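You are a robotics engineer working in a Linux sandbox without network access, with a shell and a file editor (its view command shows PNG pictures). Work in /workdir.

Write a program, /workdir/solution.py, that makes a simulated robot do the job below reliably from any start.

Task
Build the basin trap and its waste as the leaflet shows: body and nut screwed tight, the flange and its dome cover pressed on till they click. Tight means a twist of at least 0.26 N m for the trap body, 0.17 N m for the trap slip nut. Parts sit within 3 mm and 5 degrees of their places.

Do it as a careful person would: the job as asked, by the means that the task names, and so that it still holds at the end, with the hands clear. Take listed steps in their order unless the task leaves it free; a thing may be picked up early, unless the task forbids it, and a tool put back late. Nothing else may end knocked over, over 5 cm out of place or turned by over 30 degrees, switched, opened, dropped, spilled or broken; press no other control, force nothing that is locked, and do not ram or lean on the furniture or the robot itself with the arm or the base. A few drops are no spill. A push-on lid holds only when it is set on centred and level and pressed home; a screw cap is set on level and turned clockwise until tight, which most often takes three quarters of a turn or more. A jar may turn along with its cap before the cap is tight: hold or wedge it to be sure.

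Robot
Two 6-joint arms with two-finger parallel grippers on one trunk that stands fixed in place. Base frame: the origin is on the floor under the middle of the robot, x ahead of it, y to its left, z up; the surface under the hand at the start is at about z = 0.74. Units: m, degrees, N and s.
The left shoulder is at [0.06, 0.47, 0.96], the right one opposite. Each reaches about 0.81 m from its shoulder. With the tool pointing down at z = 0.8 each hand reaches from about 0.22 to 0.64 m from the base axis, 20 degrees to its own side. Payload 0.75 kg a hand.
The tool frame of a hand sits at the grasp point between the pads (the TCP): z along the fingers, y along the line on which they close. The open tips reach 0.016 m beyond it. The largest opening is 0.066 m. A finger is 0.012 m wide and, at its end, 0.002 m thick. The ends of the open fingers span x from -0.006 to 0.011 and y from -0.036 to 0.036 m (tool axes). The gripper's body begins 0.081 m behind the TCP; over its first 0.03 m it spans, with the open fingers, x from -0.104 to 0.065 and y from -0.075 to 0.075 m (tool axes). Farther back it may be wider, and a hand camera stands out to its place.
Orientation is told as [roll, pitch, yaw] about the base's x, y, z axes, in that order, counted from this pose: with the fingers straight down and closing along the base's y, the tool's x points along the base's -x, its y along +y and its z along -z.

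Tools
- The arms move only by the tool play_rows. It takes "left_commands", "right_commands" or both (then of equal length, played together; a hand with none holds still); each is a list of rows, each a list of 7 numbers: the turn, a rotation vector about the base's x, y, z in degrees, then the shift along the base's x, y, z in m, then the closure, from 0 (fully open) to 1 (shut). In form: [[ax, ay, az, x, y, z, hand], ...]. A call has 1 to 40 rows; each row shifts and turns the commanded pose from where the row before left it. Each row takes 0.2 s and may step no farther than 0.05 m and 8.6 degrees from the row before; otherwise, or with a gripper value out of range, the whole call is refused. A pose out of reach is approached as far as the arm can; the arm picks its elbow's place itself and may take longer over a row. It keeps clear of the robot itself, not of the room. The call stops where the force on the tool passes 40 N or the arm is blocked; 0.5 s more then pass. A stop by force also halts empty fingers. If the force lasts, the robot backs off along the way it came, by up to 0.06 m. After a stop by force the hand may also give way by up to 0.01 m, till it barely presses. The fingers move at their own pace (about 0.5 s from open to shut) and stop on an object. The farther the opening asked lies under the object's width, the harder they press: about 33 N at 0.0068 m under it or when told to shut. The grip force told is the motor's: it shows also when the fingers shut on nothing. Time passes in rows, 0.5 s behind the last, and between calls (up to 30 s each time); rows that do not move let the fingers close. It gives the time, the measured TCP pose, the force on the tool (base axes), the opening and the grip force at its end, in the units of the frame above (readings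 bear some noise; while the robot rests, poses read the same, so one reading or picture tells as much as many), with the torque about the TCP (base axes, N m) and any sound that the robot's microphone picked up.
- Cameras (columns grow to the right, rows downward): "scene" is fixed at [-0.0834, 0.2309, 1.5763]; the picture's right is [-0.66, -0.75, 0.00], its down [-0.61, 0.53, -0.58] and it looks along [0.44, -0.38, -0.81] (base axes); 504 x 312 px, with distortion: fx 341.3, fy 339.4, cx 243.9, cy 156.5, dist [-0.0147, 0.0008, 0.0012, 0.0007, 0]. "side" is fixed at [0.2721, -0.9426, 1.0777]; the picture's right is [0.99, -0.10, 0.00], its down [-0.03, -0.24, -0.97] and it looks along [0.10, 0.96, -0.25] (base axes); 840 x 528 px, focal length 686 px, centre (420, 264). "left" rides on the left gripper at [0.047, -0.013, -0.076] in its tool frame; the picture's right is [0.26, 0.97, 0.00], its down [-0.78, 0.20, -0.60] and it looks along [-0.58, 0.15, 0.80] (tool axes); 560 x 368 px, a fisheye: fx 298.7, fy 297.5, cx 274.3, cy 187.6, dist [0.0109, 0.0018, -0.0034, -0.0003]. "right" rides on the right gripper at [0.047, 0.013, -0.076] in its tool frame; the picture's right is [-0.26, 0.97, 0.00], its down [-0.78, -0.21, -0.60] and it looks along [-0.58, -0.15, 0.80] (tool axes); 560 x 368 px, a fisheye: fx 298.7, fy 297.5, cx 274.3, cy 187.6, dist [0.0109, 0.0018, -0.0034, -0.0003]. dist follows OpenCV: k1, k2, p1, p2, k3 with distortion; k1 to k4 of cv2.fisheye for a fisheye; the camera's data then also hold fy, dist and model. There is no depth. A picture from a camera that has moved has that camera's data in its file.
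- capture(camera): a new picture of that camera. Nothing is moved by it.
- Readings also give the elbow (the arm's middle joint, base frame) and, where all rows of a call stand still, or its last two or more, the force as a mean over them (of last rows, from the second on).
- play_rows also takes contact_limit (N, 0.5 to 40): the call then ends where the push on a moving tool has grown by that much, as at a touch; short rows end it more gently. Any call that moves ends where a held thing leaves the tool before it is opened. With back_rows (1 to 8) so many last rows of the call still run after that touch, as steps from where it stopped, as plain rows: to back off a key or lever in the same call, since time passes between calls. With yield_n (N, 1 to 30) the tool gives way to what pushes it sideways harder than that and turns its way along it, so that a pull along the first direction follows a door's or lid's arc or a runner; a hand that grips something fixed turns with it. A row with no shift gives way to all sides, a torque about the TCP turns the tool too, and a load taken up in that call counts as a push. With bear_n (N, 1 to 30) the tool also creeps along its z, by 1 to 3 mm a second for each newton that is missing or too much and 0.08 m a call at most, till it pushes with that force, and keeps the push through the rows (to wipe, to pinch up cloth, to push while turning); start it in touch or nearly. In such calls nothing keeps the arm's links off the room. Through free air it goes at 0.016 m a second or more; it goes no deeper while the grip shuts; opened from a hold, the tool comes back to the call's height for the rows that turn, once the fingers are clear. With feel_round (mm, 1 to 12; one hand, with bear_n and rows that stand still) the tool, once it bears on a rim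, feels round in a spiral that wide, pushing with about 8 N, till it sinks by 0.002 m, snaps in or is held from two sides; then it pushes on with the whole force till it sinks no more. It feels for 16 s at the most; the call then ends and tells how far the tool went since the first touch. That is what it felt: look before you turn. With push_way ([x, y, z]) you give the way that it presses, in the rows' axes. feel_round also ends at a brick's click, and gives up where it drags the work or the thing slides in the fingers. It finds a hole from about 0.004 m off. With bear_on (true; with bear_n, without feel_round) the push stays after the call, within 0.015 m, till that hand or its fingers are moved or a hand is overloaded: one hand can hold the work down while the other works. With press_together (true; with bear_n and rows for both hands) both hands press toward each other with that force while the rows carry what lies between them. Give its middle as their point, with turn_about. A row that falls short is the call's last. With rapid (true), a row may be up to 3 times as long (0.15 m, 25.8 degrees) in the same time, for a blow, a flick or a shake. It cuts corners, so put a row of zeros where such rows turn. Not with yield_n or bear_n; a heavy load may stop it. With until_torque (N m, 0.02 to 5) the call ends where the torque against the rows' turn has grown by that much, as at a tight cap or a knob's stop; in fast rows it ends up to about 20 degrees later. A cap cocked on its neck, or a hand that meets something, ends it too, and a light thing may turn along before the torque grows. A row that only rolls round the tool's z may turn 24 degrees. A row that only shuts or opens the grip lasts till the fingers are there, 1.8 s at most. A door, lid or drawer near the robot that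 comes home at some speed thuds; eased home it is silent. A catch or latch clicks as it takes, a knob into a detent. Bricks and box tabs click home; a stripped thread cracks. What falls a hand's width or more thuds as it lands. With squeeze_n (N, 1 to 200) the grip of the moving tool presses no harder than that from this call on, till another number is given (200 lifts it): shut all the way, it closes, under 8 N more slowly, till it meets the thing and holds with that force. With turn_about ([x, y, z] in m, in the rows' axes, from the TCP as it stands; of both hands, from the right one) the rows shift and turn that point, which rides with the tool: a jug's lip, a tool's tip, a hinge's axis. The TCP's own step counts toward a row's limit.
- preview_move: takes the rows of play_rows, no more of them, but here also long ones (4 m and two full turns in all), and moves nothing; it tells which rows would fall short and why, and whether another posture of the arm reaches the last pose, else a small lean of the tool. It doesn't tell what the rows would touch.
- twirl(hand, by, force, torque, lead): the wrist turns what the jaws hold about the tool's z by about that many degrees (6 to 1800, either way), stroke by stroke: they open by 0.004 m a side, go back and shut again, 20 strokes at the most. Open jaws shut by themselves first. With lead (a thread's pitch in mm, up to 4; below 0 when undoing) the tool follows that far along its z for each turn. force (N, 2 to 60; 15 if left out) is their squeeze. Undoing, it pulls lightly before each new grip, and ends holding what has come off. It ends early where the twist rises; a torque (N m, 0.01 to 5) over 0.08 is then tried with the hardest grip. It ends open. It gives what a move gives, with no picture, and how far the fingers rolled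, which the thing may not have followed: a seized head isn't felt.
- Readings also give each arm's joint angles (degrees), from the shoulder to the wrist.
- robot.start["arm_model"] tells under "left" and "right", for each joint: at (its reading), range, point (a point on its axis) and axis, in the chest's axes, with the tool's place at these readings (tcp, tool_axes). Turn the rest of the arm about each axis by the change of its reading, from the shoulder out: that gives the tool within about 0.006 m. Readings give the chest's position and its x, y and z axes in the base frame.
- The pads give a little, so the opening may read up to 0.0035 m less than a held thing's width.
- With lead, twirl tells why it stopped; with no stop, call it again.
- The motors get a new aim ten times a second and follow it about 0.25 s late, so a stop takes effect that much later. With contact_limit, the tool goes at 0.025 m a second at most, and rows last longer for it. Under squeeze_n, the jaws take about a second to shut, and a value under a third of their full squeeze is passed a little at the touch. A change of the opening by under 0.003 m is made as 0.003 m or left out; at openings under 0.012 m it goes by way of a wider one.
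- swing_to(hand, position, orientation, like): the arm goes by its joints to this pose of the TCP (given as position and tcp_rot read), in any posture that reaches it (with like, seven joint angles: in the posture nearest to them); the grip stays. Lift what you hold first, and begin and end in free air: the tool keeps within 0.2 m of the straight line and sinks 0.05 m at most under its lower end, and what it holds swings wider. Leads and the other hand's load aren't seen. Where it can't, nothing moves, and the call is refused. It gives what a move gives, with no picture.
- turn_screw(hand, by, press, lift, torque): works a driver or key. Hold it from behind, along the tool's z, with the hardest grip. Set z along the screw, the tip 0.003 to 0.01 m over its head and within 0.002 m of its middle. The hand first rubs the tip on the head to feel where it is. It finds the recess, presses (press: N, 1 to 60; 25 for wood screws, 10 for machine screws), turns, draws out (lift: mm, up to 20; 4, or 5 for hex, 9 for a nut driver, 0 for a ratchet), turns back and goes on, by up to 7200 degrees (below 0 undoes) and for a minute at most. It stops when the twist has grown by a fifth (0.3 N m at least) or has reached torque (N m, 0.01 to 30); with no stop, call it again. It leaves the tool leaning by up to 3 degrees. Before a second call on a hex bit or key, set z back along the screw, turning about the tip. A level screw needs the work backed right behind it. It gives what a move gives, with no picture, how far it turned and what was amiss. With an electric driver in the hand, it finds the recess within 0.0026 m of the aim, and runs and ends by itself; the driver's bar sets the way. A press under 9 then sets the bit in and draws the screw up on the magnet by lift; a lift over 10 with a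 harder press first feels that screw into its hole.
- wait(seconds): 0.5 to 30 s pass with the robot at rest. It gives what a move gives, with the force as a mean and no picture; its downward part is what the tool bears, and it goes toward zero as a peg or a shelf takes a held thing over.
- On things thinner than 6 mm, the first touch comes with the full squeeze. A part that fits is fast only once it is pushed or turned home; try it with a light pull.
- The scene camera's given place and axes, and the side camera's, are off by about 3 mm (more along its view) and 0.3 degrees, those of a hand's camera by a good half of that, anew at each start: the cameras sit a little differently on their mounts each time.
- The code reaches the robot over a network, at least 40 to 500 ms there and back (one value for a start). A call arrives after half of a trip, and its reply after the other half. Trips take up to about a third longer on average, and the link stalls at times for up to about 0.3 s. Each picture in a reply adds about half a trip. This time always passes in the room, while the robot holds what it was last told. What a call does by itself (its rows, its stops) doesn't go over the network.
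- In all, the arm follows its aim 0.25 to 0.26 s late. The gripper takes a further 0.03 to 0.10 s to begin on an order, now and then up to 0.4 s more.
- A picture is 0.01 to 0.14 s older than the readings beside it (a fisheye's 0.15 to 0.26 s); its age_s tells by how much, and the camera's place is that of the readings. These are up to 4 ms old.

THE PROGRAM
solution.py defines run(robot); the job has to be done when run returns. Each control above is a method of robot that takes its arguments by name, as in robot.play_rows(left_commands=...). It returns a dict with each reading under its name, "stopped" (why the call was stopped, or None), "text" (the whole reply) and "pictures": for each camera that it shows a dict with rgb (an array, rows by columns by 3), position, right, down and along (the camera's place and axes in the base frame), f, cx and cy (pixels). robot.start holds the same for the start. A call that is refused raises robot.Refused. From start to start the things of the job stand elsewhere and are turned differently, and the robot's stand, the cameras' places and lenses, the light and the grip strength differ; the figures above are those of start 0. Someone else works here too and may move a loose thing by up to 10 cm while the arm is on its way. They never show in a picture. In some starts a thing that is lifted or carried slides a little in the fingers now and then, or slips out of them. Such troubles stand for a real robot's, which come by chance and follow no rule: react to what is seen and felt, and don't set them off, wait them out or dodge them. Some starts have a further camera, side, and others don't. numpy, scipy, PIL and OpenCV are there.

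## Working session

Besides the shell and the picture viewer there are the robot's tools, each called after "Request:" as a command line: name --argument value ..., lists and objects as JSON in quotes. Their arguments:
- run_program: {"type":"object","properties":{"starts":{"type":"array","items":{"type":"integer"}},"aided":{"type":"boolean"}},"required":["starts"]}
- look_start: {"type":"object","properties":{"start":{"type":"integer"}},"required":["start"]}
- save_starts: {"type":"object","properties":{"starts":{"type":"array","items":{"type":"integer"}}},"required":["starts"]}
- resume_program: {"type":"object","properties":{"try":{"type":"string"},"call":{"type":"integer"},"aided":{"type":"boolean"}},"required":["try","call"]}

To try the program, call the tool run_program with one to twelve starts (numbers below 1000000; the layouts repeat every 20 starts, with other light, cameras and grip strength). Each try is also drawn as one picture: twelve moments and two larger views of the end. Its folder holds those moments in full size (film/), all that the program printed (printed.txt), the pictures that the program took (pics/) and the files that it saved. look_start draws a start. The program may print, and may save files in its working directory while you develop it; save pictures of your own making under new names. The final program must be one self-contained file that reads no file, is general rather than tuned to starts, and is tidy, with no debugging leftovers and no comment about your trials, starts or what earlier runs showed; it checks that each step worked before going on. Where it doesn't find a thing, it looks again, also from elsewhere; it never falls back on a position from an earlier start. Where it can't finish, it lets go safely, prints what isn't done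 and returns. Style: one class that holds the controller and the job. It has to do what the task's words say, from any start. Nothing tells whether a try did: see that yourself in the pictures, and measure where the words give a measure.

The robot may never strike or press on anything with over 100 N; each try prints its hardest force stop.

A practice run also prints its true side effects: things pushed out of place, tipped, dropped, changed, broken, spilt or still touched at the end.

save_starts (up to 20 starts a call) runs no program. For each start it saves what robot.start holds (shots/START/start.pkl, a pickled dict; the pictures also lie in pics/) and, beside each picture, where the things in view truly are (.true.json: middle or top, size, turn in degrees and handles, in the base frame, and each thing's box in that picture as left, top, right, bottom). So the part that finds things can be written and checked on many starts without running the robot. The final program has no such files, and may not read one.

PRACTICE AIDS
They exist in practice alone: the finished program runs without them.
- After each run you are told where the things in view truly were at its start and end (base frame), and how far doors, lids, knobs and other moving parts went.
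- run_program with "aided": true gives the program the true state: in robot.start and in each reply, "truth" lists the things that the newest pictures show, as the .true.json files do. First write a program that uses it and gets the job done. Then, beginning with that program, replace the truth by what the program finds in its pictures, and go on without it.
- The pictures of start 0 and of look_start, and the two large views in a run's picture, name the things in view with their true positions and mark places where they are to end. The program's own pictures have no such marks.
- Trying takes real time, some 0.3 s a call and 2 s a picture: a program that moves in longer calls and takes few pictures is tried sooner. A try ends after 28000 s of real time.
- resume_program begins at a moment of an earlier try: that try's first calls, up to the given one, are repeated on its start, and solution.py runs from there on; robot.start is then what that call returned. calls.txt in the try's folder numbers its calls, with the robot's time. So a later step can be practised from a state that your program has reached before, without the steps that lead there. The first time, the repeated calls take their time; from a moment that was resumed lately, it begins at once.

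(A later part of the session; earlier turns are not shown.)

Request:
run_program --starts '[61,64,48,49,55,43,52,46]' --aided true

```text
start 61: the program ran to its end; ended at 2780 s after 1077 calls; force stops 0; side effects: none; picture: runs/041_start61/film.png
truly, at the start (base frame, m): trap bowl middle [0.326, 0.047, 0.773], turned -19.0 degrees; large trap seal middle [0.369, 0.145, 0.757], turned -90.0 degrees; trap inlet pipe middle [0.567, 0.005, 0.8], turned -14.0 degrees; trap cone washer middle [0.434, 0.235, 0.758], turned -90.0 degrees; trap slip ring middle [0.354, 0.235, 0.756], turned -90.0 degrees; hair catcher basket middle [0.501, 0.216, 0.767], turned 50.0 degrees; trap body middle [0.491, -0.09, 0.776], turned -16.0 degrees; trap slip nut middle [0.348, -0.146, 0.76], turned 142.0 degrees; basin waste flange middle [0.477, -0.297, 0.764], turned -13.0 degrees; waste dome cover middle [0.333, -0.278, 0.752], turned -24.0 degrees; teal work board middle [0.444, 0.01, 0.753], turned -90.0 degrees
truly, at the end (base frame, m): trap bowl middle [0.341, 0.025, 0.773], turned 91.0 degrees; large trap seal middle [0.341, 0.025, 0.786], turned -41.0 degrees; trap inlet pipe middle [0.341, 0.025, 0.866], turned -104.0 degrees; trap cone washer middle [0.341, 0.025, 0.873], turned 164.0 degrees; trap slip ring middle [0.342, 0.025, 0.878], turned 159.0 degrees; hair catcher basket middle [0.501, 0.216, 0.767], turned 50.0 degrees; trap body middle [0.344, 0.012, 0.829], turned -79.0 degrees; trap slip nut middle [0.341, 0.025, 0.872], turned 74.0 degrees; basin waste flange middle [0.41, -0.175, 0.771], turned -36.0 degrees; waste dome cover middle [0.333, -0.278, 0.752], turned -24.0 degrees
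truly, parts that move: heated towel rail switch slides from 0 (shut) to 13 (open) mm: 0 at the start, 0 to 0 on the way, 0 at the end
done)
                                                                                                                    ~~~~~~~^^
  File "solution.py", line 1959, in build
    return self.work()
           ~~~~~~~~~^^
  File "solution.py", line 2258, in work
    if s.setbacks > MAX_SETBACKS: raise KeyboardInterrupt('too many setbacks')
                                  ^^^^^^^^^^^^^^^^^^^^^^^^^^^^^^^^^^^^^^^^^^^^
KeyboardInterrupt: too many setbacks

                                                                                                                                                                                                                                                                                                                                                                                                                                                                                                                                                                                                                                                                                                                                                                                                                                                                                                                                                                                                                                                                                                                                                                                                                                                                                                                                                                                                                                                                                                                                                                                                                                                                                                                                                                                                                                                                                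                                                                                            
                  ^^^^^^^^^^^^^^^^^^^^^^^^^^^^^^^^^^^^^^^^^^^^
KeyboardInterrupt: too many setbacks

cpu 244.1 MB 447 calls 1078 pictures 263

start 64: the program ran to its end; ended at 2213 s after 1229 calls; force stops 0; side effects: none; picture: runs/041_start64/film.png
truly, at the start (base frame, m): trap bowl middle [0.435, -0.005, 0.773], turned 169.0 degrees; large trap seal middle [0.375, 0.194, 0.757], turned -91.0 degrees; trap inlet pipe middle [0.526, 0.186, 0.8], turned -90.0 degrees; trap cone washer middle [0.441, 0.294, 0.758], turned -91.0 degrees; trap slip ring middle [0.361, 0.295, 0.756], turned -91.0 degrees; hair catcher basket middle [0.586, 0.221, 0.767], turned 56.0 degrees; trap body middle [0.542, -0.08, 0.789], turned -91.0 degrees; trap slip nut middle [0.358, 0.027, 0.76], turned -11.0 degrees; basin waste flange middle [0.459, -0.237, 0.764], turned -168.0 degrees; waste dome cover middle [0.349, -0.185, 0.755], turned 176.0 degrees; teal work board middle [0.448, 0.069, 0.753], turned -91.0 degrees
truly, at the end (base frame, m): trap bowl middle [0.333, -0.051, 0.773], turned 126.0 degrees; large trap seal middle [0.333, -0.051, 0.786], turned 131.0 degrees; trap inlet pipe middle [0.334, -0.051, 0.866], turned -139.0 degrees; trap cone washer middle [0.334, -0.051, 0.873], turned 71.0 degrees; trap slip ring middle [0.334, -0.051, 0.878], turned 85.0 degrees; hair catcher basket middle [0.334, -0.051, 0.944], turned 20.0 degrees; trap body middle [0.344, -0.059, 0.829], turned -38.0 degrees; trap slip nut middle [0.333, -0.051, 0.872], turned -178.0 degrees; basin waste flange middle [0.334, -0.051, 0.926], turned 106.0 degrees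; waste dome cover middle [0.334, -0.051, 0.962], turned -177.0 degrees
truly, parts that move: heated towel rail switch slides from 0 (shut) to 13 (open) mm: 0 at the start, 0 to 0 on the way, 0 at the end
.186, True) stack moved [-0.0, -0.1] agree 0.16  | true mid [-113.0, -122.0, 216.0] tilt 0 z [208.0, 223.0]
[1210 2160s]   proud 2.6
[1219 2190s]   dipped in 3 off [-0.6, 0.6, -1.2] F [-0.5, 0.5, -1.9]
   [1225] SOUND ['heard: snap']
[1225 2202s]   lowered: left [-1.0, 0.2, 4.9] in 6 push 15.0 F [1.6, 2.4, 14.7]
[1229 2213s] finished ['bowl', 'seal', 'body', 'pipe', 'washer', 'ring', 'nut', 'flange', 'basket', 'dome']
                                                                                                                                                                                                                                                                                                                                                                                                                                                                                                                                                                                                                                                                                                                                                                                                                                                                                                                                                                                                                                                                                                                                                                                                                                                                                                                                                                                                                                                                                                                                                                                                                                                                                                                                                                                                                                           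                                                                                                                                                                                                                                     
[1229 2213s] finished 10 setbacks 2
cpu 146.6 MB 428 calls 1230 pictures 237

start 48: the program ran to its end; ended at 2911 s after 1658 calls; force stops 0; side effects: none; picture: runs/041_start48/film.png
truly, at the start (base frame, m): trap bowl middle [0.311, 0.003, 0.773], turned 151.0 degrees; large trap seal middle [0.319, 0.095, 0.757], turned -90.0 degrees; trap inlet pipe middle [0.474, 0.271, 0.792], turned 159.0 degrees; trap cone washer middle [0.384, 0.185, 0.758], turned -90.0 degrees; trap slip ring middle [0.304, 0.185, 0.756], turned -90.0 degrees; hair catcher basket middle [0.53, 0.241, 0.762], turned -37.0 degrees; trap body middle [0.497, -0.046, 0.775], turned -50.0 degrees; trap slip nut middle [0.251, -0.13, 0.76], turned -180.0 degrees; basin waste flange middle [0.467, -0.304, 0.771], turned 171.0 degrees; waste dome cover middle [0.329, -0.292, 0.755], turned 175.0 degrees; teal work board middle [0.394, -0.04, 0.753], turned -90.0 degrees; basin trap leaflet middle [0.709, 0.017, 0.873], turned -88.0 degrees
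truly, at the end (base frame, m): trap bowl middle [0.299, -0.013, 0.773], turned 118.0 degrees; large trap seal middle [0.3, -0.014, 0.786], turned 161.0 degrees; trap inlet pipe middle [0.299, -0.014, 0.866], turned 132.0 degrees; trap cone washer middle [0.299, -0.014, 0.873], turned -176.0 degrees; trap slip ring middle [0.299, -0.014, 0.878], turned -40.0 degrees; hair catcher basket middle [0.3, -0.014, 0.944], turned 167.0 degrees; trap body middle [0.308, -0.023, 0.829], turned -46.0 degrees; trap slip nut middle [0.299, -0.013, 0.872], turned -165.0 degrees; basin waste flange middle [0.299, -0.014, 0.926], turned -157.0 degrees; waste dome cover middle [0.3, -0.014, 0.962], turned 115.0 degrees
   [1650] SOUND ['heard: snap']
[1650 2894s]   lowered: left [-0.4, 0.4, 0.5] in 3 push 3.0 F [0.7, 1.5, 4.2]
[1652 2894s] hold dome change [-0.1, -0.1, 0.3] [-0.  -0.3 -0. ] agree 0.20 gap 50.0
[1652 2894s] sight: off axis [0.4, -0.5] z 208.6 tilt [-0.3  0.1] base tilt [0. 0.] stack moved [0.6, -0.2] agree 0.17
[1658 2911s] finished ['bowl', 'seal', 'body', 'pipe', 'washer', 'ring', 'nut', 'flange', 'basket', 'dome']
                                                                                                                                                                                                                                                                                                                                                                                                                                                                                                                                                                                                                                                                                                                                                                                                                                                                                                                                                                                                                                                                                                                                                                                                                                                                                                               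                                                                                                                                                                                                                                                                                                                                                                                                                                                                                                                                                                                                                                                                                                                                                                 
[1658 2911s] finished 10 setbacks 3
cpu 223.4 MB 457 calls 1659 pictures 330

start 49: the program ran to its end; ended at 2335 s after 1378 calls; force stops 1, the hardest at 42 N; side effects: none; picture: runs/041_start49/film.png
truly, at the start (base frame, m): trap bowl middle [0.414, -0.083, 0.773], turned 151.0 degrees; large trap seal middle [0.347, 0.092, 0.757], turned -87.0 degrees; trap inlet pipe middle [0.63, 0.261, 0.755], turned 114.0 degrees; trap cone washer middle [0.406, 0.191, 0.758], turned -87.0 degrees; trap slip ring middle [0.327, 0.186, 0.756], turned -87.0 degrees; hair catcher basket middle [0.54, 0.047, 0.767], turned -60.0 degrees; trap body middle [0.502, -0.187, 0.776], turned 15.0 degrees; trap slip nut middle [0.308, -0.268, 0.76], turned -61.0 degrees; basin waste flange middle [0.56, -0.271, 0.771], turned 14.0 degrees; waste dome cover middle [0.439, -0.302, 0.755], turned -2.0 degrees; teal work board middle [0.429, -0.033, 0.753], turned -87.0 degrees
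truly, at the end (base frame, m): trap bowl middle [0.327, 0.015, 0.773], turned 104.0 degrees; large trap seal middle [0.327, 0.016, 0.786], turned -122.0 degrees; trap inlet pipe middle [0.328, 0.015, 0.866], turned -139.0 degrees; trap cone washer middle [0.328, 0.015, 0.873], turned -111.0 degrees; trap slip ring middle [0.328, 0.015, 0.878], turned -143.0 degrees; hair catcher basket middle [0.328, 0.015, 0.944], turned -76.0 degrees; trap body middle [0.34, 0.011, 0.829], turned -20.0 degrees; trap slip nut middle [0.327, 0.015, 0.872], turned -169.0 degrees; basin waste flange middle [0.328, 0.015, 0.926], turned 50.0 degrees; waste dome cover middle [0.328, 0.015, 0.962], turned 134.0 degrees
4 (0.186, True) stack moved [-0.1, 0.2] agree 0.14  | true mid [-98.0, 54.0, 215.0] tilt 0 z [208.0, 223.0]
[1358 2282s]   proud 2.3
[1368 2313s]   dipped in 2 off [0.9, -0.0, -0.1] F [-0.7, 4.3, -0.2]
   [1374] SOUND ['heard: snap']
[1374 2325s]   lowered: left [0.1, 0.3, 5.9] in 6 push 15.0 F [-0.2, 0.6, 16.2]
[1378 2335s] finished ['bowl', 'seal', 'body', 'pipe', 'washer', 'ring', 'nut', 'flange', 'basket', 'dome']
                                                                                                                                                                                                                                                                                                                                                                                                                                                                                                                                                                                                                                                                                                                                                                                                                                                                                                                                                                                                                                                                                                                                                                                                                                                                                                                   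                                                                                                                                                                                                                                                                                                                                                                                                                                                                                                                                                                                                                                                                                                                                                             
[1378 2335s] finished 10 setbacks 2
cpu 166.1 MB 429 calls 1379 pictures 259

start 55: the program ran to its end; ended at 3152 s after 1654 calls; force stops 0; side effects: none; picture: runs/041_start55/film.png
truly, at the start (base frame, m): trap bowl middle [0.314, -0.099, 0.773], turned -38.0 degrees; large trap seal middle [0.369, 0.045, 0.757], turned -90.0 degrees; trap inlet pipe middle [0.566, -0.146, 0.8], turned -22.0 degrees; trap cone washer middle [0.434, 0.135, 0.758], turned -90.0 degrees; trap slip ring middle [0.354, 0.135, 0.756], turned -90.0 degrees; hair catcher basket middle [0.501, 0.234, 0.759], turned -43.0 degrees; trap body middle [0.532, -0.036, 0.774], turned 133.0 degrees; trap slip nut middle [0.337, -0.205, 0.76], turned 69.0 degrees; basin waste flange middle [0.399, -0.376, 0.767], turned -25.0 degrees; waste dome cover middle [0.312, -0.286, 0.755], turned -175.0 degrees; teal work board middle [0.444, -0.09, 0.753], turned -90.0 degrees; basin trap leaflet middle [0.754, -0.054, 0.873], turned -95.0 degrees
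truly, at the end (base frame, m): trap bowl middle [0.341, -0.036, 0.773], turned -109.0 degrees; large trap seal middle [0.341, -0.035, 0.786], turned 169.0 degrees; trap inlet pipe middle [0.341, -0.035, 0.866], turned -28.0 degrees; trap cone washer middle [0.341, -0.036, 0.873], turned -51.0 degrees; trap slip ring middle [0.341, -0.036, 0.878], turned -160.0 degrees; hair catcher basket middle [0.341, -0.036, 0.944], turned -43.0 degrees; trap body middle [0.332, -0.026, 0.829], turned 134.0 degrees; trap slip nut middle [0.341, -0.036, 0.872], turned 56.0 degrees; basin waste flange middle [0.341, -0.035, 0.926], turned 126.0 degrees; waste dome cover middle [0.312, -0.286, 0.755], turned -175.0 degrees
truly, parts that move: heated towel rail switch slides from 0 (shut) to 13 (open) mm: 0 at the start, 0 to 0 on the way, 0 at the end
done)
                                                                                                                    ~~~~~~~^^
  File "solution.py", line 1959, in build
    return self.work()
           ~~~~~~~~~^^
  File "solution.py", line 2258, in work
    if s.setbacks > MAX_SETBACKS: raise KeyboardInterrupt('too many setbacks')
                                  ^^^^^^^^^^^^^^^^^^^^^^^^^^^^^^^^^^^^^^^^^^^^
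KeyboardInterrupt: too many setbacks

                                                                                                                                                                                                                                                                                                                                                                                                                                                                                                                                                                                                                                                                                                                                                                                                                                                                                                                                                                                                                                                                                                                                                                                                                                                                                                                                                                                                                                                                                                                                                                                                                                                                                                                                                                                                                                                                                                                                                                            
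                  ^^^^^^^^^^^^^^^^^^^^^^^^^^^^^^^^^^^^^^^^^^^^
KeyboardInterrupt: too many setbacks

cpu 286.6 MB 458 calls 1655 pictures 361

start 43: the program ran to its end; ended at 2841 s after 1326 calls; force stops 0; side effects: none; picture: runs/041_start43/film.png
truly, at the start (base frame, m): trap bowl middle [0.341, 0.045, 0.773], turned -42.0 degrees; large trap seal middle [0.369, 0.146, 0.757], turned -90.0 degrees; trap inlet pipe middle [0.591, 0.234, 0.8], turned -78.0 degrees; trap cone washer middle [0.434, 0.235, 0.758], turned -90.0 degrees; trap slip ring middle [0.354, 0.235, 0.756], turned -90.0 degrees; hair catcher basket middle [0.541, 0.073, 0.767], turned -92.0 degrees; trap body middle [0.498, -0.111, 0.776], turned -23.0 degrees; trap slip nut middle [0.316, -0.092, 0.76], turned -13.0 degrees; basin waste flange middle [0.395, -0.176, 0.771], turned 36.0 degrees; waste dome cover middle [0.369, -0.266, 0.753], turned -75.0 degrees; teal work board middle [0.444, 0.01, 0.753], turned -90.0 degrees; basin trap leaflet middle [0.719, -0.032, 0.873], turned -90.0 degrees
truly, at the end (base frame, m): trap bowl middle [0.323, 0.034, 0.773], turned -73.0 degrees; large trap seal middle [0.323, 0.034, 0.786], turned 180.0 degrees; trap inlet pipe middle [0.323, 0.034, 0.866], turned -148.0 degrees; trap cone washer middle [0.323, 0.033, 0.873], turned -177.0 degrees; trap slip ring middle [0.323, 0.033, 0.878], turned -151.0 degrees; hair catcher basket middle [0.323, 0.033, 0.944], turned -106.0 degrees; trap body middle [0.311, 0.027, 0.829], turned -152.0 degrees; trap slip nut middle [0.323, 0.034, 0.872], turned -86.0 degrees; basin waste flange middle [0.323, 0.034, 0.926], turned 90.0 degrees; waste dome cover middle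 [0.323, 0.033, 0.962], turned 73.0 degrees
truly, parts that move: heated towel rail switch slides from 0 (shut) to 13 (open) mm: 0 at the start, 0 to 0 on the way, 0 at the end
1318] SOUND ['heard: snap']
[1318 2818s]   lowered: left [-0.6, -0.6, -0.0] in 5 push 9.0 F [-0.3, 0.1, 7.8]
[1320 2818s] hold dome change [-0.3, 0.2, 0.1] [-1.1 -1.4 -0. ] agree 0.23 gap 50.2
[1320 2818s] sight: off axis [-0.5, -0.0] z 208.5 tilt [ 0.2 -1.3] base tilt [0. 0.] stack moved [-0.5, -0.4] agree 0.14
[1326 2841s] finished ['bowl', 'seal', 'body', 'pipe', 'washer', 'ring', 'nut', 'flange', 'basket', 'dome']
                                                                                                                                                                                                                                                                                                                                                                                                                                                                                                                                                                                                                                                                                                                                                                                                                                                                                                                                                                                                                                                                                                                                                                                                                                                                                                                                                                                                                                                                                                                                                                                                                                                                                                                                                                                                                                                                       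                                                                                                                                                                                                         
[1326 2841s] finished 10 setbacks 5
cpu 213.5 MB 429 calls 1327 pictures 264

start 52: the program ran to its end; ended at 1936 s after 1053 calls; force stops 0; side effects: none; picture: runs/041_start52/film.png
truly, at the start (base frame, m): trap bowl middle [0.33, -0.096, 0.773], turned -105.0 degrees; large trap seal middle [0.319, -0.005, 0.757], turned -90.0 degrees; trap inlet pipe middle [0.445, 0.173, 0.792], turned -24.0 degrees; trap cone washer middle [0.384, 0.085, 0.758], turned -90.0 degrees; trap slip ring middle [0.304, 0.085, 0.756], turned -90.0 degrees; hair catcher basket middle [0.45, 0.062, 0.767], turned 89.0 degrees; trap body middle [0.501, -0.077, 0.774], turned -123.0 degrees; trap slip nut middle [0.29, -0.191, 0.76], turned 142.0 degrees; basin waste flange middle [0.29, -0.454, 0.763], turned -67.0 degrees; waste dome cover middle [0.492, -0.423, 0.752], turned 85.0 degrees; teal work board middle [0.394, -0.14, 0.753], turned -90.0 degrees; basin trap leaflet middle [0.695, -0.205, 0.873], turned -92.0 degrees
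truly, at the end (base frame, m): trap bowl middle [0.279, -0.07, 0.773], turned 34.0 degrees; large trap seal middle [0.279, -0.069, 0.786], turned 131.0 degrees; trap inlet pipe middle [0.279, -0.07, 0.866], turned 135.0 degrees; trap cone washer middle [0.279, -0.07, 0.873], turned -107.0 degrees; trap slip ring middle [0.279, -0.07, 0.878], turned 178.0 degrees; hair catcher basket middle [0.279, -0.069, 0.944], turned 73.0 degrees; trap body middle [0.283, -0.083, 0.829], turned -76.0 degrees; trap slip nut middle [0.279, -0.07, 0.872], turned -119.0 degrees; basin waste flange middle [0.279, -0.07, 0.926], turned -7.0 degrees; waste dome cover middle [0.279, -0.069, 0.962], turned -122.0 degrees
t 1.8 (0.2, True) stack moved [0.1, 0.5] agree 0.15  | true mid [-116.0, 71.0, 216.0] tilt 0 z [208.0, 223.0]
[1028 1875s]   proud 2.8
[1045 1918s]   dipped in 11 off [-0.4, 1.0, -1.0] F [0.2, 2.1, 3.6]
   [1049] SOUND ['heard: snap']
[1049 1926s]   lowered: left [0.3, 0.8, 5.4] in 4 push 9.0 F [-0.6, -1.7, 7.9]
[1053 1935s] finished ['bowl', 'seal', 'body', 'pipe', 'washer', 'ring', 'nut', 'flange', 'basket', 'dome']
                                                                                                                                                                                                                                                                                                                                                                                                                                                                                                                                                                                                                                                                                                                                                                                                                                                                                                                                                                                                                                                                                                                                                                                                                                                                                                                  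                                                                                                                                                                                                                                                                                                                                                                                                                                                                                                                                                                                                                                                                                                                                                              
[1053 1935s] finished 10 setbacks 0
cpu 107.0 MB 430 calls 1054 pictures 198

start 46: the program ran to its end; ended at 2457 s after 1274 calls; force stops 0; side effects: none; picture: runs/041_start46/film.png
truly, at the start (base frame, m): trap bowl middle [0.378, -0.152, 0.773], turned 179.0 degrees; large trap seal middle [0.397, 0.094, 0.757], turned -88.0 degrees; trap inlet pipe middle [0.558, 0.22, 0.8], turned -107.0 degrees; trap cone washer middle [0.459, 0.185, 0.758], turned -88.0 degrees; trap slip ring middle [0.379, 0.183, 0.756], turned -88.0 degrees; hair catcher basket middle [0.619, 0.159, 0.767], turned 38.0 degrees; trap body middle [0.55, -0.1, 0.774], turned 39.0 degrees; trap slip nut middle [0.354, -0.074, 0.76], turned -60.0 degrees; basin waste flange middle [0.507, -0.211, 0.771], turned 133.0 degrees; waste dome cover middle [0.403, -0.284, 0.755], turned -173.0 degrees; teal work board middle [0.476, -0.039, 0.753], turned -88.0 degrees
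truly, at the end (base frame, m): trap bowl middle [0.368, 0.036, 0.773], turned 77.0 degrees; large trap seal middle [0.368, 0.037, 0.786], turned 94.0 degrees; trap inlet pipe middle [0.368, 0.036, 0.866], turned -150.0 degrees; trap cone washer middle [0.368, 0.036, 0.873], turned 179.0 degrees; trap slip ring middle [0.368, 0.036, 0.878], turned -85.0 degrees; hair catcher basket middle [0.369, 0.036, 0.944], turned 13.0 degrees; trap body middle [0.355, 0.037, 0.829], turned 179.0 degrees; trap slip nut middle [0.368, 0.036, 0.872], turned -28.0 degrees; basin waste flange middle [0.368, 0.036, 0.926], turned 162.0 degrees; waste dome cover middle [0.369, 0.036, 0.962], turned -85.0 degrees
.5 (0.217, True) stack moved [1.0, 0.7] agree 0.12  | true mid [-105.0, 79.0, 216.0] tilt 0 z [208.0, 223.0]
[1255 2403s]   proud 2.4
[1266 2438s]   dipped in 5 off [-0.0, -0.4, 0.3] F [2.3, -2.6, 1.3]
   [1270] SOUND ['heard: snap']
[1270 2447s]   lowered: left [-0.0, 0.0, 5.9] in 4 push 9.0 F [2.9, -2.9, 12.1]
[1274 2457s] finished ['bowl', 'seal', 'body', 'pipe', 'washer', 'ring', 'nut', 'flange', 'basket', 'dome']
                                                                                                                                                                                                                                                                                                                                                                                                                                                                                                                                                                                                                                                                                                                                                                                                                                                                                                                                                                                                                                                                                                                                                                                                                                                                                                                        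                                                                                                                                                                                                                                                                                                                                                                                                                                                                                                                                                                                                                                                                                                                                                        
[1274 2457s] finished 10 setbacks 2
cpu 150.7 MB 433 calls 1275 pictures 262
```

```bash
cd /workdir && for s in 61 64 48 49 55 43 52 46; do echo "== $s"; grep -h "SETBACK\|ERROR\|SOUND" runs/041_start$s/printed.txt | grep -v "heard: snap" | sed "s/'build_in', //g; s/'work', //g; s/'carry_on', //g" | cut -c1-230; done
```

```text
== 61
[836 1882s] SETBACK the flange is not in the hand as it should be ['mount', 'sight', 'sight', 'check_hold', 'check_hold']
   [844] SOUND ['heard: thud']
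[886 2068s] SETBACK the flange is not where it was ['mount', 'fetch', 'restage', 'pick']
[925 2209s] SETBACK the flange is not to be seen ['build_in']
[964 2359s] SETBACK the flange is not to be seen ['build_in']
[1003 2503s] SETBACK the flange is not to be seen ['build_in']
[1038 2632s] SETBACK the flange is not to be seen ['build_in']
[1077 2780s] SETBACK the flange is not to be seen ['build_in']
    if s.setbacks > MAX_SETBACKS: raise KeyboardInterrupt('too many setbacks')
== 64
[226 495s] SETBACK the arm was stopped: stopped in row 8 (right hand): the held thing left the tool; the commanded pose is now the measured one ['mount', 'fetch', 'restage', 'set_down', 'bring', 'bring', 'travel']
[1058 1818s] SETBACK the flange is not in the hand as it should be ['mount', 'sight', 'sight', 'check_hold', 'check_hold']
== 48
[579 950s] SETBACK the body is not on the stack ['screw', 'inspect', 'inspect']
[636 1149s] SETBACK the fingers did not close on the body as they should ['screw', 'take_hold', 'take_hold', 'close_on', 'close_on']
[1322 2257s] SETBACK the nut is not on the stack ['screw', 'inspect', 'inspect']
== 49
[468 759s] SETBACK the body is not on the stack ['screw', 'inspect', 'inspect']
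[1224 2022s] SETBACK the basket cannot be brought to its place as it is held ['mount', 'bring', 'bring']
== 55
[493 859s] SETBACK the body is stiff, but not home ['screw']
[658 1182s] SETBACK the body is not on the stack ['screw', 'inspect', 'inspect']
   [977] SOUND ['heard: thud']
[980 1849s] SETBACK the washer is not on the stack ['seat', 'inspect', 'inspect']
[1558 2864s] SETBACK the dome is not to be seen ['build_in']
[1595 2972s] SETBACK the dome is not to be seen ['build_in']
[1625 3061s] SETBACK the dome is not to be seen ['build_in']
[1654 3152s] SETBACK the dome is not to be seen ['build_in']
    if s.setbacks > MAX_SETBACKS: raise KeyboardInterrupt('too many setbacks')
== 43
[62 189s] SETBACK the arm was stopped: stopped in row 5 (left hand): the held thing left the tool; the commanded pose is now the measured one ['place_bowl', 'set_down', 'bring', 'bring', 'travel']
[334 852s] SETBACK the lifted stack is not where it should be ['screw', 'tighten', 'tighten', 'brace', 'brace']
[747 1659s] SETBACK the nut is not where it was ['mount', 'fetch', 'pick']
[1158 2421s] SETBACK the basket cannot be brought to its place as it is held ['mount', 'bring', 'bring']
[1253 2649s] SETBACK the dome is not to be seen ['build_in']
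== 52
== 46
[895 1650s] SETBACK the nut is not on the stack ['screw', 'inspect', 'inspect']
[1178 2230s] SETBACK the dome is not to be seen ['build_in']
```

```bash
cd /workdir && for s in 61 64 48 49; do echo "== $s"; grep -h "PROBE\|\] tighten" runs/041_start$s/printed.txt | cut -c1-560; done
```

```text
== 61
   PROBE body on (10 176) -160.3:0.40 -159.2:0.34 -158.3:0.37 -157.3:0.35(7 173) -156.6:0.24 -155.6:0.28 -154.9:0.26 -154.3:0.29(4 170) -153.9:0.40 -153.1:0.45 -151.9:0.40 -151.2:0.36(4 169) -150.2:0.37 -149.3:0.33 -148.4:0.30 -147.7:0.29(3 169) -146.8:0.24 -145.5:0.14 -144.7:0.15 -143.8:0.13(3 169) -143.5:0.18 -142.7:0.29 -142.1:0.36 -141.7:0.37(3 169) (3 169)
   PROBE body back (3 169) -141.5:-0.20 -141.5:-0.29 -141.9:-0.56 -143.0:-0.46 -144.0:-0.35 -145.7:-0.19(7 170) -146.7:-0.04 -147.9:-0.02 -148.6:-0.07 -149.2:-0.06 -150.4:-0.02 -151.1:-0.06(13 170) -151.7:-0.05 -152.4:-0.05 -153.6:-0.08 -154.3:-0.08 -154.9:-0.06 -155.6:-0.05(17 170) -156.4:-0.05 -157.4:-0.05 -158.0:-0.08 -158.9:-0.03 -159.5:-0.05 -160.6:-0.05(22 170)
[415 929s] tighten left 16 run 0.13 161:0.44/1.4 161:0.39/1.2* 0:0.05/|again| 159:0.08/0.0 158:0.04/0.4 156:0.06/0.3 153:0.07/0.2 151:0.06/0.0 149:0.09/0.2 147:0.06/0.2 146:0.17/0.7 145:0.29/1.2 144:0.33/1.1 143:0.36/1.3 143:0.45/1.4 142:0.40/1.2*
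   PROBE nut on (72 -79 91) -159.2:0.30 -158.2:0.35 -157.9:0.32 -156.7:0.33(69 -79 91) -156.1:0.37 -155.4:0.46 (68 -80 91)
   PROBE nut back (68 -80 91) -155.5:-0.15 -155.5:-0.25 -156.5:-0.32 -157.0:-0.34 -157.9:-0.35 -158.8:-0.35(72 -79 91) -159.5:-0.37 -160.5:-0.35 -161.5:-0.33 -163.1:-0.03 -164.0:-0.01 -164.4:-0.08(77 -79 91) -165.4:-0.05 -166.4:-0.07 -167.1:-0.06 -167.7:-0.07 -168.7:-0.09 -169.5:-0.05(82 -79 91) -170.1:-0.05 -171.0:-0.05 -172.3:-0.05 -172.7:-0.08 -173.4:-0.07 -174.4:-0.07(87 -79 91)
[808 1805s] tighten left 12 run 0.07 160:0.30/1.7 160:0.29/1.4* 0:0.05/|again| 173:0.02/0.6 171:0.07/0.3 169:0.06/0.2 167:0.04/0.3 166:0.07/0.5 164:0.01/0.4 162:0.05/0.5 161:0.34/1.6 161:0.31/1.3*
== 64
   PROBE body on (-18 141) 6.9:0.53 7.8:0.52 8.4:0.62 (-20 140)
   PROBE body back (-20 140) 8.3:-0.04 7.8:-0.14 7.0:-0.19 6.7:-0.23 5.9:-0.24 5.0:-0.25(-20 141) 4.6:-0.37 3.9:-0.40 3.1:-0.42 2.7:-0.45 1.6:-0.51 0.8:-0.43(-18 141) -1.7:-0.07 -2.2:-0.05 -3.0:-0.05 -3.8:-0.02 -5.0:-0.05 -5.7:-0.08(-12 141) -6.2:-0.07 -7.1:-0.04 -7.9:-0.04 -8.6:-0.04 -9.8:-0.05 -10.3:-0.05(-8 141)
[531 983s] tighten right 94 run 0.06 -11:0.03/1.1 -9:0.08/0.6 -7:0.09/1.0 -5:0.10/0.9 -3:0.09/1.0 -1:0.05/0.7 1:0.09/1.0 2:0.12/1.1 4:0.28/1.5 5:0.33/1.9 5:0.43/2.0 6:0.34/1.6* 6:0.35/1.8 6:0.43/2.2 7:0.43/2.0* 0:0.05/|again| -9:0.08/0.6 -7:0.05/0.9 -5:0.05/0.9 -3:0.03/0.8 -1:0.06/0.5 0:0.24/1.5 1:0.39/2.0 1:0.39/1.8*
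   PROBE nut on (-176 -36 127) 0.5:0.33 1.0:0.30 2.0:0.33 2.5:0.36(-177 -37 127) 3.5:0.32 4.5:0.35 5.2:0.28 5.7:0.34(-179 -38 127) 6.7:0.35 7.6:0.36 8.0:0.35 8.9:0.31(178 -38 126) 9.9:0.33 10.8:0.38 11.1:0.39 11.8:0.36(176 -38 126) 12.4:0.47 (176 -39 126)
   PROBE nut back (176 -39 126) 12.3:-0.17 12.1:-0.33 11.4:-0.34 10.8:-0.31 9.6:-0.34 9.0:-0.33(179 -38 127) 8.3:-0.33 7.2:-0.31 6.5:-0.34 5.9:-0.33 5.0:-0.29 3.8:-0.24(-176 -36 127) 2.7:-0.21 2.2:-0.18 0.7:-0.12 0.1:-0.07 -0.8:-0.07 -1.5:-0.07(-170 -30 127) -2.4:-0.08 -3.2:-0.03 -4.1:-0.03 -4.8:-0.06 -5.4:-0.06 -6.6:-0.02(-165 -25 127)
[977 1672s] tighten right 102 run 0.06 -10:0.06/0.4 -8:0.02/0.4 -6:0.07/0.3 -4:0.05/0.5 -2:0.17/0.8 -2:0.23/1.1 -1:0.31/1.4 -1:0.25/1.1* -0:0.32/1.3 -0:0.29/1.0* 0:0.05/|again| -5:0.06/0.4 -3:0.10/0.4 -2:0.06/0.5 0:0.09/0.5 1:0.14/0.7 3:0.22/0.7 3:0.23/1.0 4:0.25/1.4 5:0.29/1.2 5:0.25/0.9* 5:0.26/1.4 6:0.36/1.5 6:0.30/1.2*
== 48
   PROBE body on (-13 147) 6.5:0.47 7.4:0.47 8.2:0.50 8.8:0.44(-15 145) 9.7:0.47 10.8:0.47 11.2:0.46 12.8:0.27(-19 141) 14.3:0.19 14.7:0.23 15.5:0.32 15.8:0.40(-21 139) 16.6:0.39 17.2:0.43 17.9:0.45 18.9:0.37(-24 136) 20.1:0.41 20.2:0.44 21.3:0.46 22.0:0.44(-26 134) 22.4:0.48 23.3:0.52 23.8:0.53 25.1:0.42(-27 134) (-27 134)
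   PROBE body back (-27 134) 25.1:-0.17 24.5:-0.14 24.3:-0.27 23.3:-0.28 23.2:-0.39 22.2:-0.38(-24 136) 21.6:-0.39 19.4:-0.09 18.5:-0.04 17.4:-0.10 16.7:-0.08 16.1:-0.04(-18 136) 15.2:-0.06 14.1:-0.04 13.6:-0.06 12.7:-0.08 12.1:-0.07 11.0:-0.10(-13 136) 10.7:-0.04 9.6:-0.10 8.9:-0.06 8.1:-0.08 7.4:-0.06 6.4:-0.07(-8 136)
[572 935s] tighten left 97 run 0.06 7:0.06/1.1 4:0.05/0.8 3:0.05/1.1 1:0.05/1.1 -1:0.09/1.0 -3:0.33/1.6 -3:0.39/1.7 -3:0.35/1.6* -4:0.35/1.9 -4:0.29/2.2 -5:0.36/2.4 -6:0.39/2.1 -6:0.37/2.0* 0:0.05/|again| -8:0.09/0.7 -10:0.05/0.7 -11:0.08/1.0 -13:0.06/0.9 -15:0.03/0.9 -18:0.06/0.7 -20:0.06/0.8 -21:0.23/1.6 -22:0.43/2.0 -22:0.40/1.8*
   PROBE body on (-24 138) -152.3:0.42 -151.6:0.48 -151.0:0.49 -149.9:0.49(-27 137) -149.1:0.38 -148.4:0.37 -147.2:0.37 -146.7:0.41(-30 134) -146.0:0.42 -144.4:0.28 -143.6:0.30 -143.0:0.31(-33 131) -142.6:0.38 -141.8:0.43 -141.0:0.45 -140.7:0.46(-36 129) -139.7:0.54 -139.0:0.53 -138.0:0.50 -136.9:0.45(-37 128) -136.2:0.48 -135.4:0.43 -134.6:0.42 -133.4:0.41(-37 128) (-37 128)
   PROBE body back (-37 128) -133.4:-0.07 -133.6:-0.31 -133.9:-0.40 -134.3:-0.52 -135.5:-0.43 -136.2:-0.41(-34 129) -137.4:-0.36 -138.7:-0.21 -139.4:-0.17 -140.6:-0.11 -141.8:-0.02 -142.3:-0.02(-28 129) -143.6:-0.04 -144.3:-0.05 -144.8:-0.05 -146.0:-0.09 -146.4:-0.05 -147.6:-0.08(-23 129) -148.3:-0.08 -148.6:-0.07 -150.1:-0.06 -150.5:-0.06 -151.3:-0.06 -152.0:-0.05(-18 128)
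[813 1461s] tighten right 19 run 0.27 -155:0.24/1.6 -154:0.31/2.2 -154:0.37/2.4 -153:0.43/2.3 -153:0.38/2.1* 0:0.05/|again| -151:0.08/0.9 -149:0.09/0.9 -147:0.00/1.0 -145:0.05/1.0 -143:0.04/0.7 -141:0.05/1.0 -139:0.20/1.3 -138:0.27/1.8 -137:0.33/1.8 -137:0.38/2.0 -137:0.35/1.8* -136:0.39/2.2 -136:0.37/2.0*
   PROBE nut on (-162 -45 118) -17.0:0.28 -16.5:0.31 -15.5:0.34 -14.9:0.33(-165 -46 118) -13.8:0.29 -13.2:0.34 -12.7:0.28 -11.6:0.32(-168 -46 118) -11.1:0.33 -10.3:0.32 -9.3:0.33 -8.4:0.31(-172 -46 118) -7.9:0.31 -6.9:0.32 -6.2:0.38 -5.1:0.37(-175 -47 118) -4.6:0.33 -4.3:0.47 (-176 -47 118)
   PROBE nut back (-176 -47 118) -4.5:-0.08 -4.6:-0.21 -5.1:-0.34 -5.6:-0.33 -6.7:-0.30 -7.2:-0.33(-173 -46 118) -8.3:-0.36 -8.9:-0.33 -10.0:-0.34 -10.6:-0.36 -12.0:-0.21 -12.9:-0.19(-167 -43 118) -13.6:-0.19 -14.6:-0.15 -15.8:-0.08 -16.3:-0.05 -17.4:-0.07 -17.8:-0.03(-162 -38 118) -18.9:-0.07 -19.8:-0.02 -20.6:-0.05 -21.2:-0.04 -22.4:-0.03 -23.0:-0.05(-157 -33 118)
[1316 2245s] tighten right 93 run 0.06 -26:0.18/1.3 -25:0.17/1.4 -23:0.19/1.4 -23:0.21/1.5 -22:0.24/1.6 -21:0.20/1.4 -20:0.26/1.7 -19:0.25/1.6 -19:0.28/1.7 -18:0.29/1.6 -18:0.26/1.5* 0:0.05/|again| -22:0.03/0.8 -20:0.05/0.7 -18:0.02/1.0 -16:0.13/0.7 -15:0.12/1.1 -14:0.22/1.2 -13:0.24/1.3 -13:0.20/1.6 -12:0.29/1.7 -12:0.23/1.5* -11:0.33/1.6 -11:0.30/1.4*
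   PROBE nut on (-170 -46 118) -155.0:0.30 -154.0:0.34 -153.1:0.37 -152.6:0.31(-173 -46 118) -151.5:0.32 -150.8:0.31 -150.0:0.33 -149.6:0.41(-176 -47 118) -148.9:0.52 (-176 -48 118)
   PROBE nut back (-176 -48 118) -149.2:-0.14 -149.2:-0.33 -150.0:-0.32 -150.5:-0.35 -151.4:-0.35 -152.4:-0.34(-173 -47 118) -152.9:-0.36 -153.8:-0.32 -154.6:-0.31 -155.6:-0.37 -156.1:-0.32 -157.2:-0.34(-168 -46 118) -157.8:-0.31 -158.8:-0.37 -159.6:-0.29 -160.4:-0.34 -161.1:-0.32 -161.8:-0.26(-163 -46 118) -163.0:-0.23 -164.0:-0.28 -164.6:-0.25 -165.6:-0.25 -166.3:-0.23 -167.3:-0.22(-158 -45 118)
[1478 2558s] tighten right 14 run 0.26 -155:0.31/1.5 -155:0.31/1.1* 0:0.05/|again| -167:0.18/0.9 -166:0.19/1.2 -165:0.25/1.3 -164:0.22/1.1 -164:0.27/1.6 -163:0.26/1.4 -162:0.26/1.0 -162:0.25/1.3 -161:0.25/1.1 -161:0.30/1.7 -160:0.28/1.2*
== 49
   PROBE body on (33 151) 16.5:0.48 17.0:0.50 18.1:0.52 18.9:0.52(30 149) 19.5:0.50 20.6:0.52 21.2:0.46 22.4:0.41(27 146) 23.3:0.44 25.0:0.25 25.6:0.27 26.1:0.31(23 143) 26.9:0.32 27.3:0.38 28.0:0.35 28.5:0.50(21 140) 29.3:0.44 30.0:0.47 30.7:0.48 31.5:0.47(18 138) 32.4:0.47 33.4:0.52 34.6:0.32 36.1:0.19(14 133) (14 133)
   PROBE body back (14 133) 35.9:-0.07 34.8:-0.10 34.4:-0.10 33.9:-0.18 33.0:-0.23 32.2:-0.16(14 133) 31.5:-0.25 30.8:-0.27 30.1:-0.30 29.7:-0.32 28.8:-0.33 28.2:-0.38(14 134) 27.4:-0.43 26.7:-0.44 26.3:-0.44 24.0:-0.08 23.4:-0.15 22.5:-0.17(17 137) 21.9:-0.23 21.2:-0.18 20.3:-0.20 19.4:-0.18 19.3:-0.27 18.2:-0.36(22 141)
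[461 745s] tighten left 93 run 0.06 17:0.06/0.7 15:0.04/0.3 13:0.06/0.7 11:0.04/0.7 9:0.07/0.7 7:0.04/0.6 5:0.08/0.5 3:0.10/0.8 1:0.08/0.7 -1:0.07/0.7 -3:0.05/0.5 -5:0.03/0.8 -7:0.06/0.7 -9:0.10/0.7 -11:0.04/0.7 -13:0.09/0.7 -15:0.06/0.7 -15:0.31/1.8 -16:0.47/1.9 -16:0.43/1.8* 0:0.05/|again| -18:0.10/0.9 -19:0.40/2.0 -19:0.36/1.7*
   PROBE body on (17 137) -152.0:0.35 -151.4:0.47 -150.8:0.54 -149.9:0.55(14 136) -149.1:0.59 (14 135)
   PROBE body back (14 135) -149.0:-0.10 -149.1:-0.28 -149.9:-0.34 -150.5:-0.38 -151.4:-0.42 -151.7:-0.44(14 136) -153.0:-0.40 -154.2:-0.22 -155.4:-0.13 -156.7:-0.07 -157.4:-0.08 -158.1:-0.06(21 136) -159.0:-0.08 -159.6:-0.04 -160.5:-0.07 -161.3:-0.07 -162.3:-0.04 -162.8:-0.05(25 136) -163.8:-0.07 -164.3:-0.07 -165.3:-0.06 -166.4:-0.07 -166.6:-0.06 -167.9:-0.02(31 136)
[630 1043s] tighten left 39 run 0.07 149:0.03/0.5 147:0.03/0.3 145:0.06/0.3 143:0.08/0.2 141:0.06/0.5 139:0.05/0.4 136:0.09/0.1 135:0.05/0.5 133:0.04/0.6 131:0.07/0.3 129:0.07/0.2 127:0.05/0.6 125:0.06/0.3 123:0.04/0.4 121:0.07/0.5 118:0.06/0.1 117:0.04/0.6 115:0.07/0.4 113:0.08/0.3 111:0.26/1.0 111:0.34/1.5 110:0.34/1.6 109:0.44/1.7 109:0.41/1.4*
   PROBE nut on (-166 -17 106) 1.2:0.31 1.9:0.40 2.7:0.40 3.4:0.43(-169 -19 104) (-169 -19 104)
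   PROBE nut back (-169 -20 104) 3.3:-0.16 3.2:-0.32 1.4:-0.03 0.8:-0.07 -0.5:-0.07 -1.0:-0.08(-164 -19 104) -2.1:-0.09 -2.7:-0.04 -3.4:-0.04 -4.2:-0.05 -5.3:-0.02 -5.8:-0.06(-159 -19 104) -6.5:-0.04 -7.3:-0.07 -8.4:-0.06 -9.0:-0.09 -9.7:-0.04 -10.4:-0.05(-155 -19 104) -11.5:-0.06 -12.1:-0.05 -13.1:-0.08 -13.7:-0.09 -14.7:-0.10 -14.8:-0.19(-150 -19 104)
[1093 1755s] tighten left 106 run 0.06 6:0.05/0.8 4:0.14/0.8 4:0.27/1.3 3:0.26/1.2 2:0.25/1.4 1:0.29/1.3 1:0.24/0.9* 1:0.25/1.3 -0:0.26/1.3 -1:0.33/1.3 -1:0.29/1.0* 0:0.05/|again| 15:0.18/0.7 13:0.04/0.3 11:0.03/0.4 9:0.06/0.4 7:0.06/0.4 5:0.05/0.4 4:0.05/0.3 2:0.06/0.4 -0:0.09/0.5 -2:0.06/0.2 -3:0.30/1.3 -3:0.27/1.1*
```

```bash
cd /workdir && show(){ s=$1; a=$2; b=$3; awk -v a=$a -v b=$b '{n=$0; sub(/^ *\[/,"",n); n=n+0; if(n>=a&&n<=b&&$0!~/stock|tighten|PROBE/) print}' runs/041_start$s/printed.txt | cut -c1-250; echo; }; declare -f show > dev/show.sh; show 48 405 640; show 48 1316 1322; show 49 455 468; show 55 485 493; show 55 650 658; show 46 888 895
```

```text
[572 935s]   lowered: left [0.2, -0.8, 0.5] in 4 push 0.0 F [1.1, -0.9, -1.5]
[579 950s] inspect body at [-104.0, 50.7, 38.5] tilt 2.6 (0.015, False) stack moved [1.5, 2.7] agree -0.01  | true mid [-81.0, 29.0, 81.0] tilt 0 z [40.0, 122.0]
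[579 950s] SETBACK the body is not on the stack ['work', 'carry_on', 'build_in', 'build_in', 'screw', 'inspect', 'inspect']
[611 1043s] doubts [[-107.2, -475.0, 33.0]] found 10
[616 1074s] doubts [[201.3, 52.6, 21.9]] found 10
[622 1109s] === STEP body
[625 1116s] inspect body at [-93.3, 35.0, 40.9] tilt 0.5 (0.165, True) stack moved [-0.0, -0.0] agree -1.00  | true mid [-81.0, 29.0, 81.0] tilt 0 z [40.0, 122.0]
[625 1116s]   proud 1.0
[634 1146s]   settled [-1.6, -0.6, -10.8] in 4
[636 1149s] closed gap 50.8
[636 1149s] SETBACK the fingers did not close on the body as they should ['build_in', 'build_in', 'screw', 'take_hold', 'take_hold', 'close_on', 'close_on']

[1316 2245s]   lowered: left [-1.3, -1.9, 0.1] in 4 push 3.0 F [0.4, 0.4, -2.7]
[1322 2257s] inspect nut at [-88.9, 33.0, 112.5] tilt 0.4 (0.043, False) stack moved [1.9, 0.2] agree 0.03  | true mid [-95.0, 28.0, 124.0] tilt 0 z [112.0, 136.0]
[1322 2257s] SETBACK the nut is not on the stack ['work', 'carry_on', 'build_in', 'build_in', 'screw', 'inspect', 'inspect']

[461 745s]   lowered: left [-0.4, 0.4, 0.5] in 4 push 0.0 F [-1.3, 2.3, -1.0]
[468 759s] inspect body at [-112.2, 57.5, 47.5] tilt 2.2 (0.013, False) stack moved [-3.8, 0.1] agree 0.03  | true mid [-89.0, 54.0, 81.0] tilt 0 z [40.0, 122.0]
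[468 759s] SETBACK the body is not on the stack ['work', 'carry_on', 'build_in', 'build_in', 'screw', 'inspect', 'inspect']

[485 839s]   lowered: left [0.3, -0.9, -1.2] in 3 push 0.0 F [-2.1, -2.4, -2.1]
[491 853s] swing left [ 52. -15.  92.  81.  12. -76.] [ 64. -16.  96. 104. -12. -97.] off [-0.2  1.  -0.4  1.6  0.2 -1.4]
[493 859s] inspect body at [-117.1, 57.7, 50.1] tilt 3.5 (0.054, True) stack moved [-2.5, -1.6] agree 0.13  | true mid [-124.0, 57.0, 81.0] tilt 0 z [40.0, 122.0]
[493 859s]   proud 11.0
[493 859s] SETBACK the body is stiff, but not home ['work', 'work', 'carry_on', 'build_in', 'build_in', 'screw']

[652 1169s]   lowered: left [0.8, 0.3, 0.7] in 6 push 9.0 F [-0.5, -1.5, 4.2]
[658 1182s] inspect body at [-112.5, 59.7, 51.5] tilt 3.1 (0.017, False) stack moved [-1.3, 0.2] agree -1.00  | true mid [-123.0, 63.0, 81.0] tilt 0 z [40.0, 122.0]
[658 1182s] SETBACK the body is not on the stack ['work', 'carry_on', 'build_in', 'build_in', 'screw', 'inspect', 'inspect']

[893 1644s] swing right [ 50. -13.  90.  84.  14. -78.] [  62.  -13.   95.  109.  -14. -101.] off [-0.3  0.6 -0.8  0.7  0.5 -0.5]
[895 1650s] inspect nut at [-107.3, 70.5, 115.2] tilt 3.3 (0.032, False) stack moved [-2.1, -2.9] agree 0.01  | true mid [-106.0, 81.0, 124.0] tilt 0 z [112.0, 136.0]
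[895 1650s] SETBACK the nut is not on the stack ['work', 'carry_on', 'build_in', 'build_in', 'screw', 'inspect', 'inspect']
```

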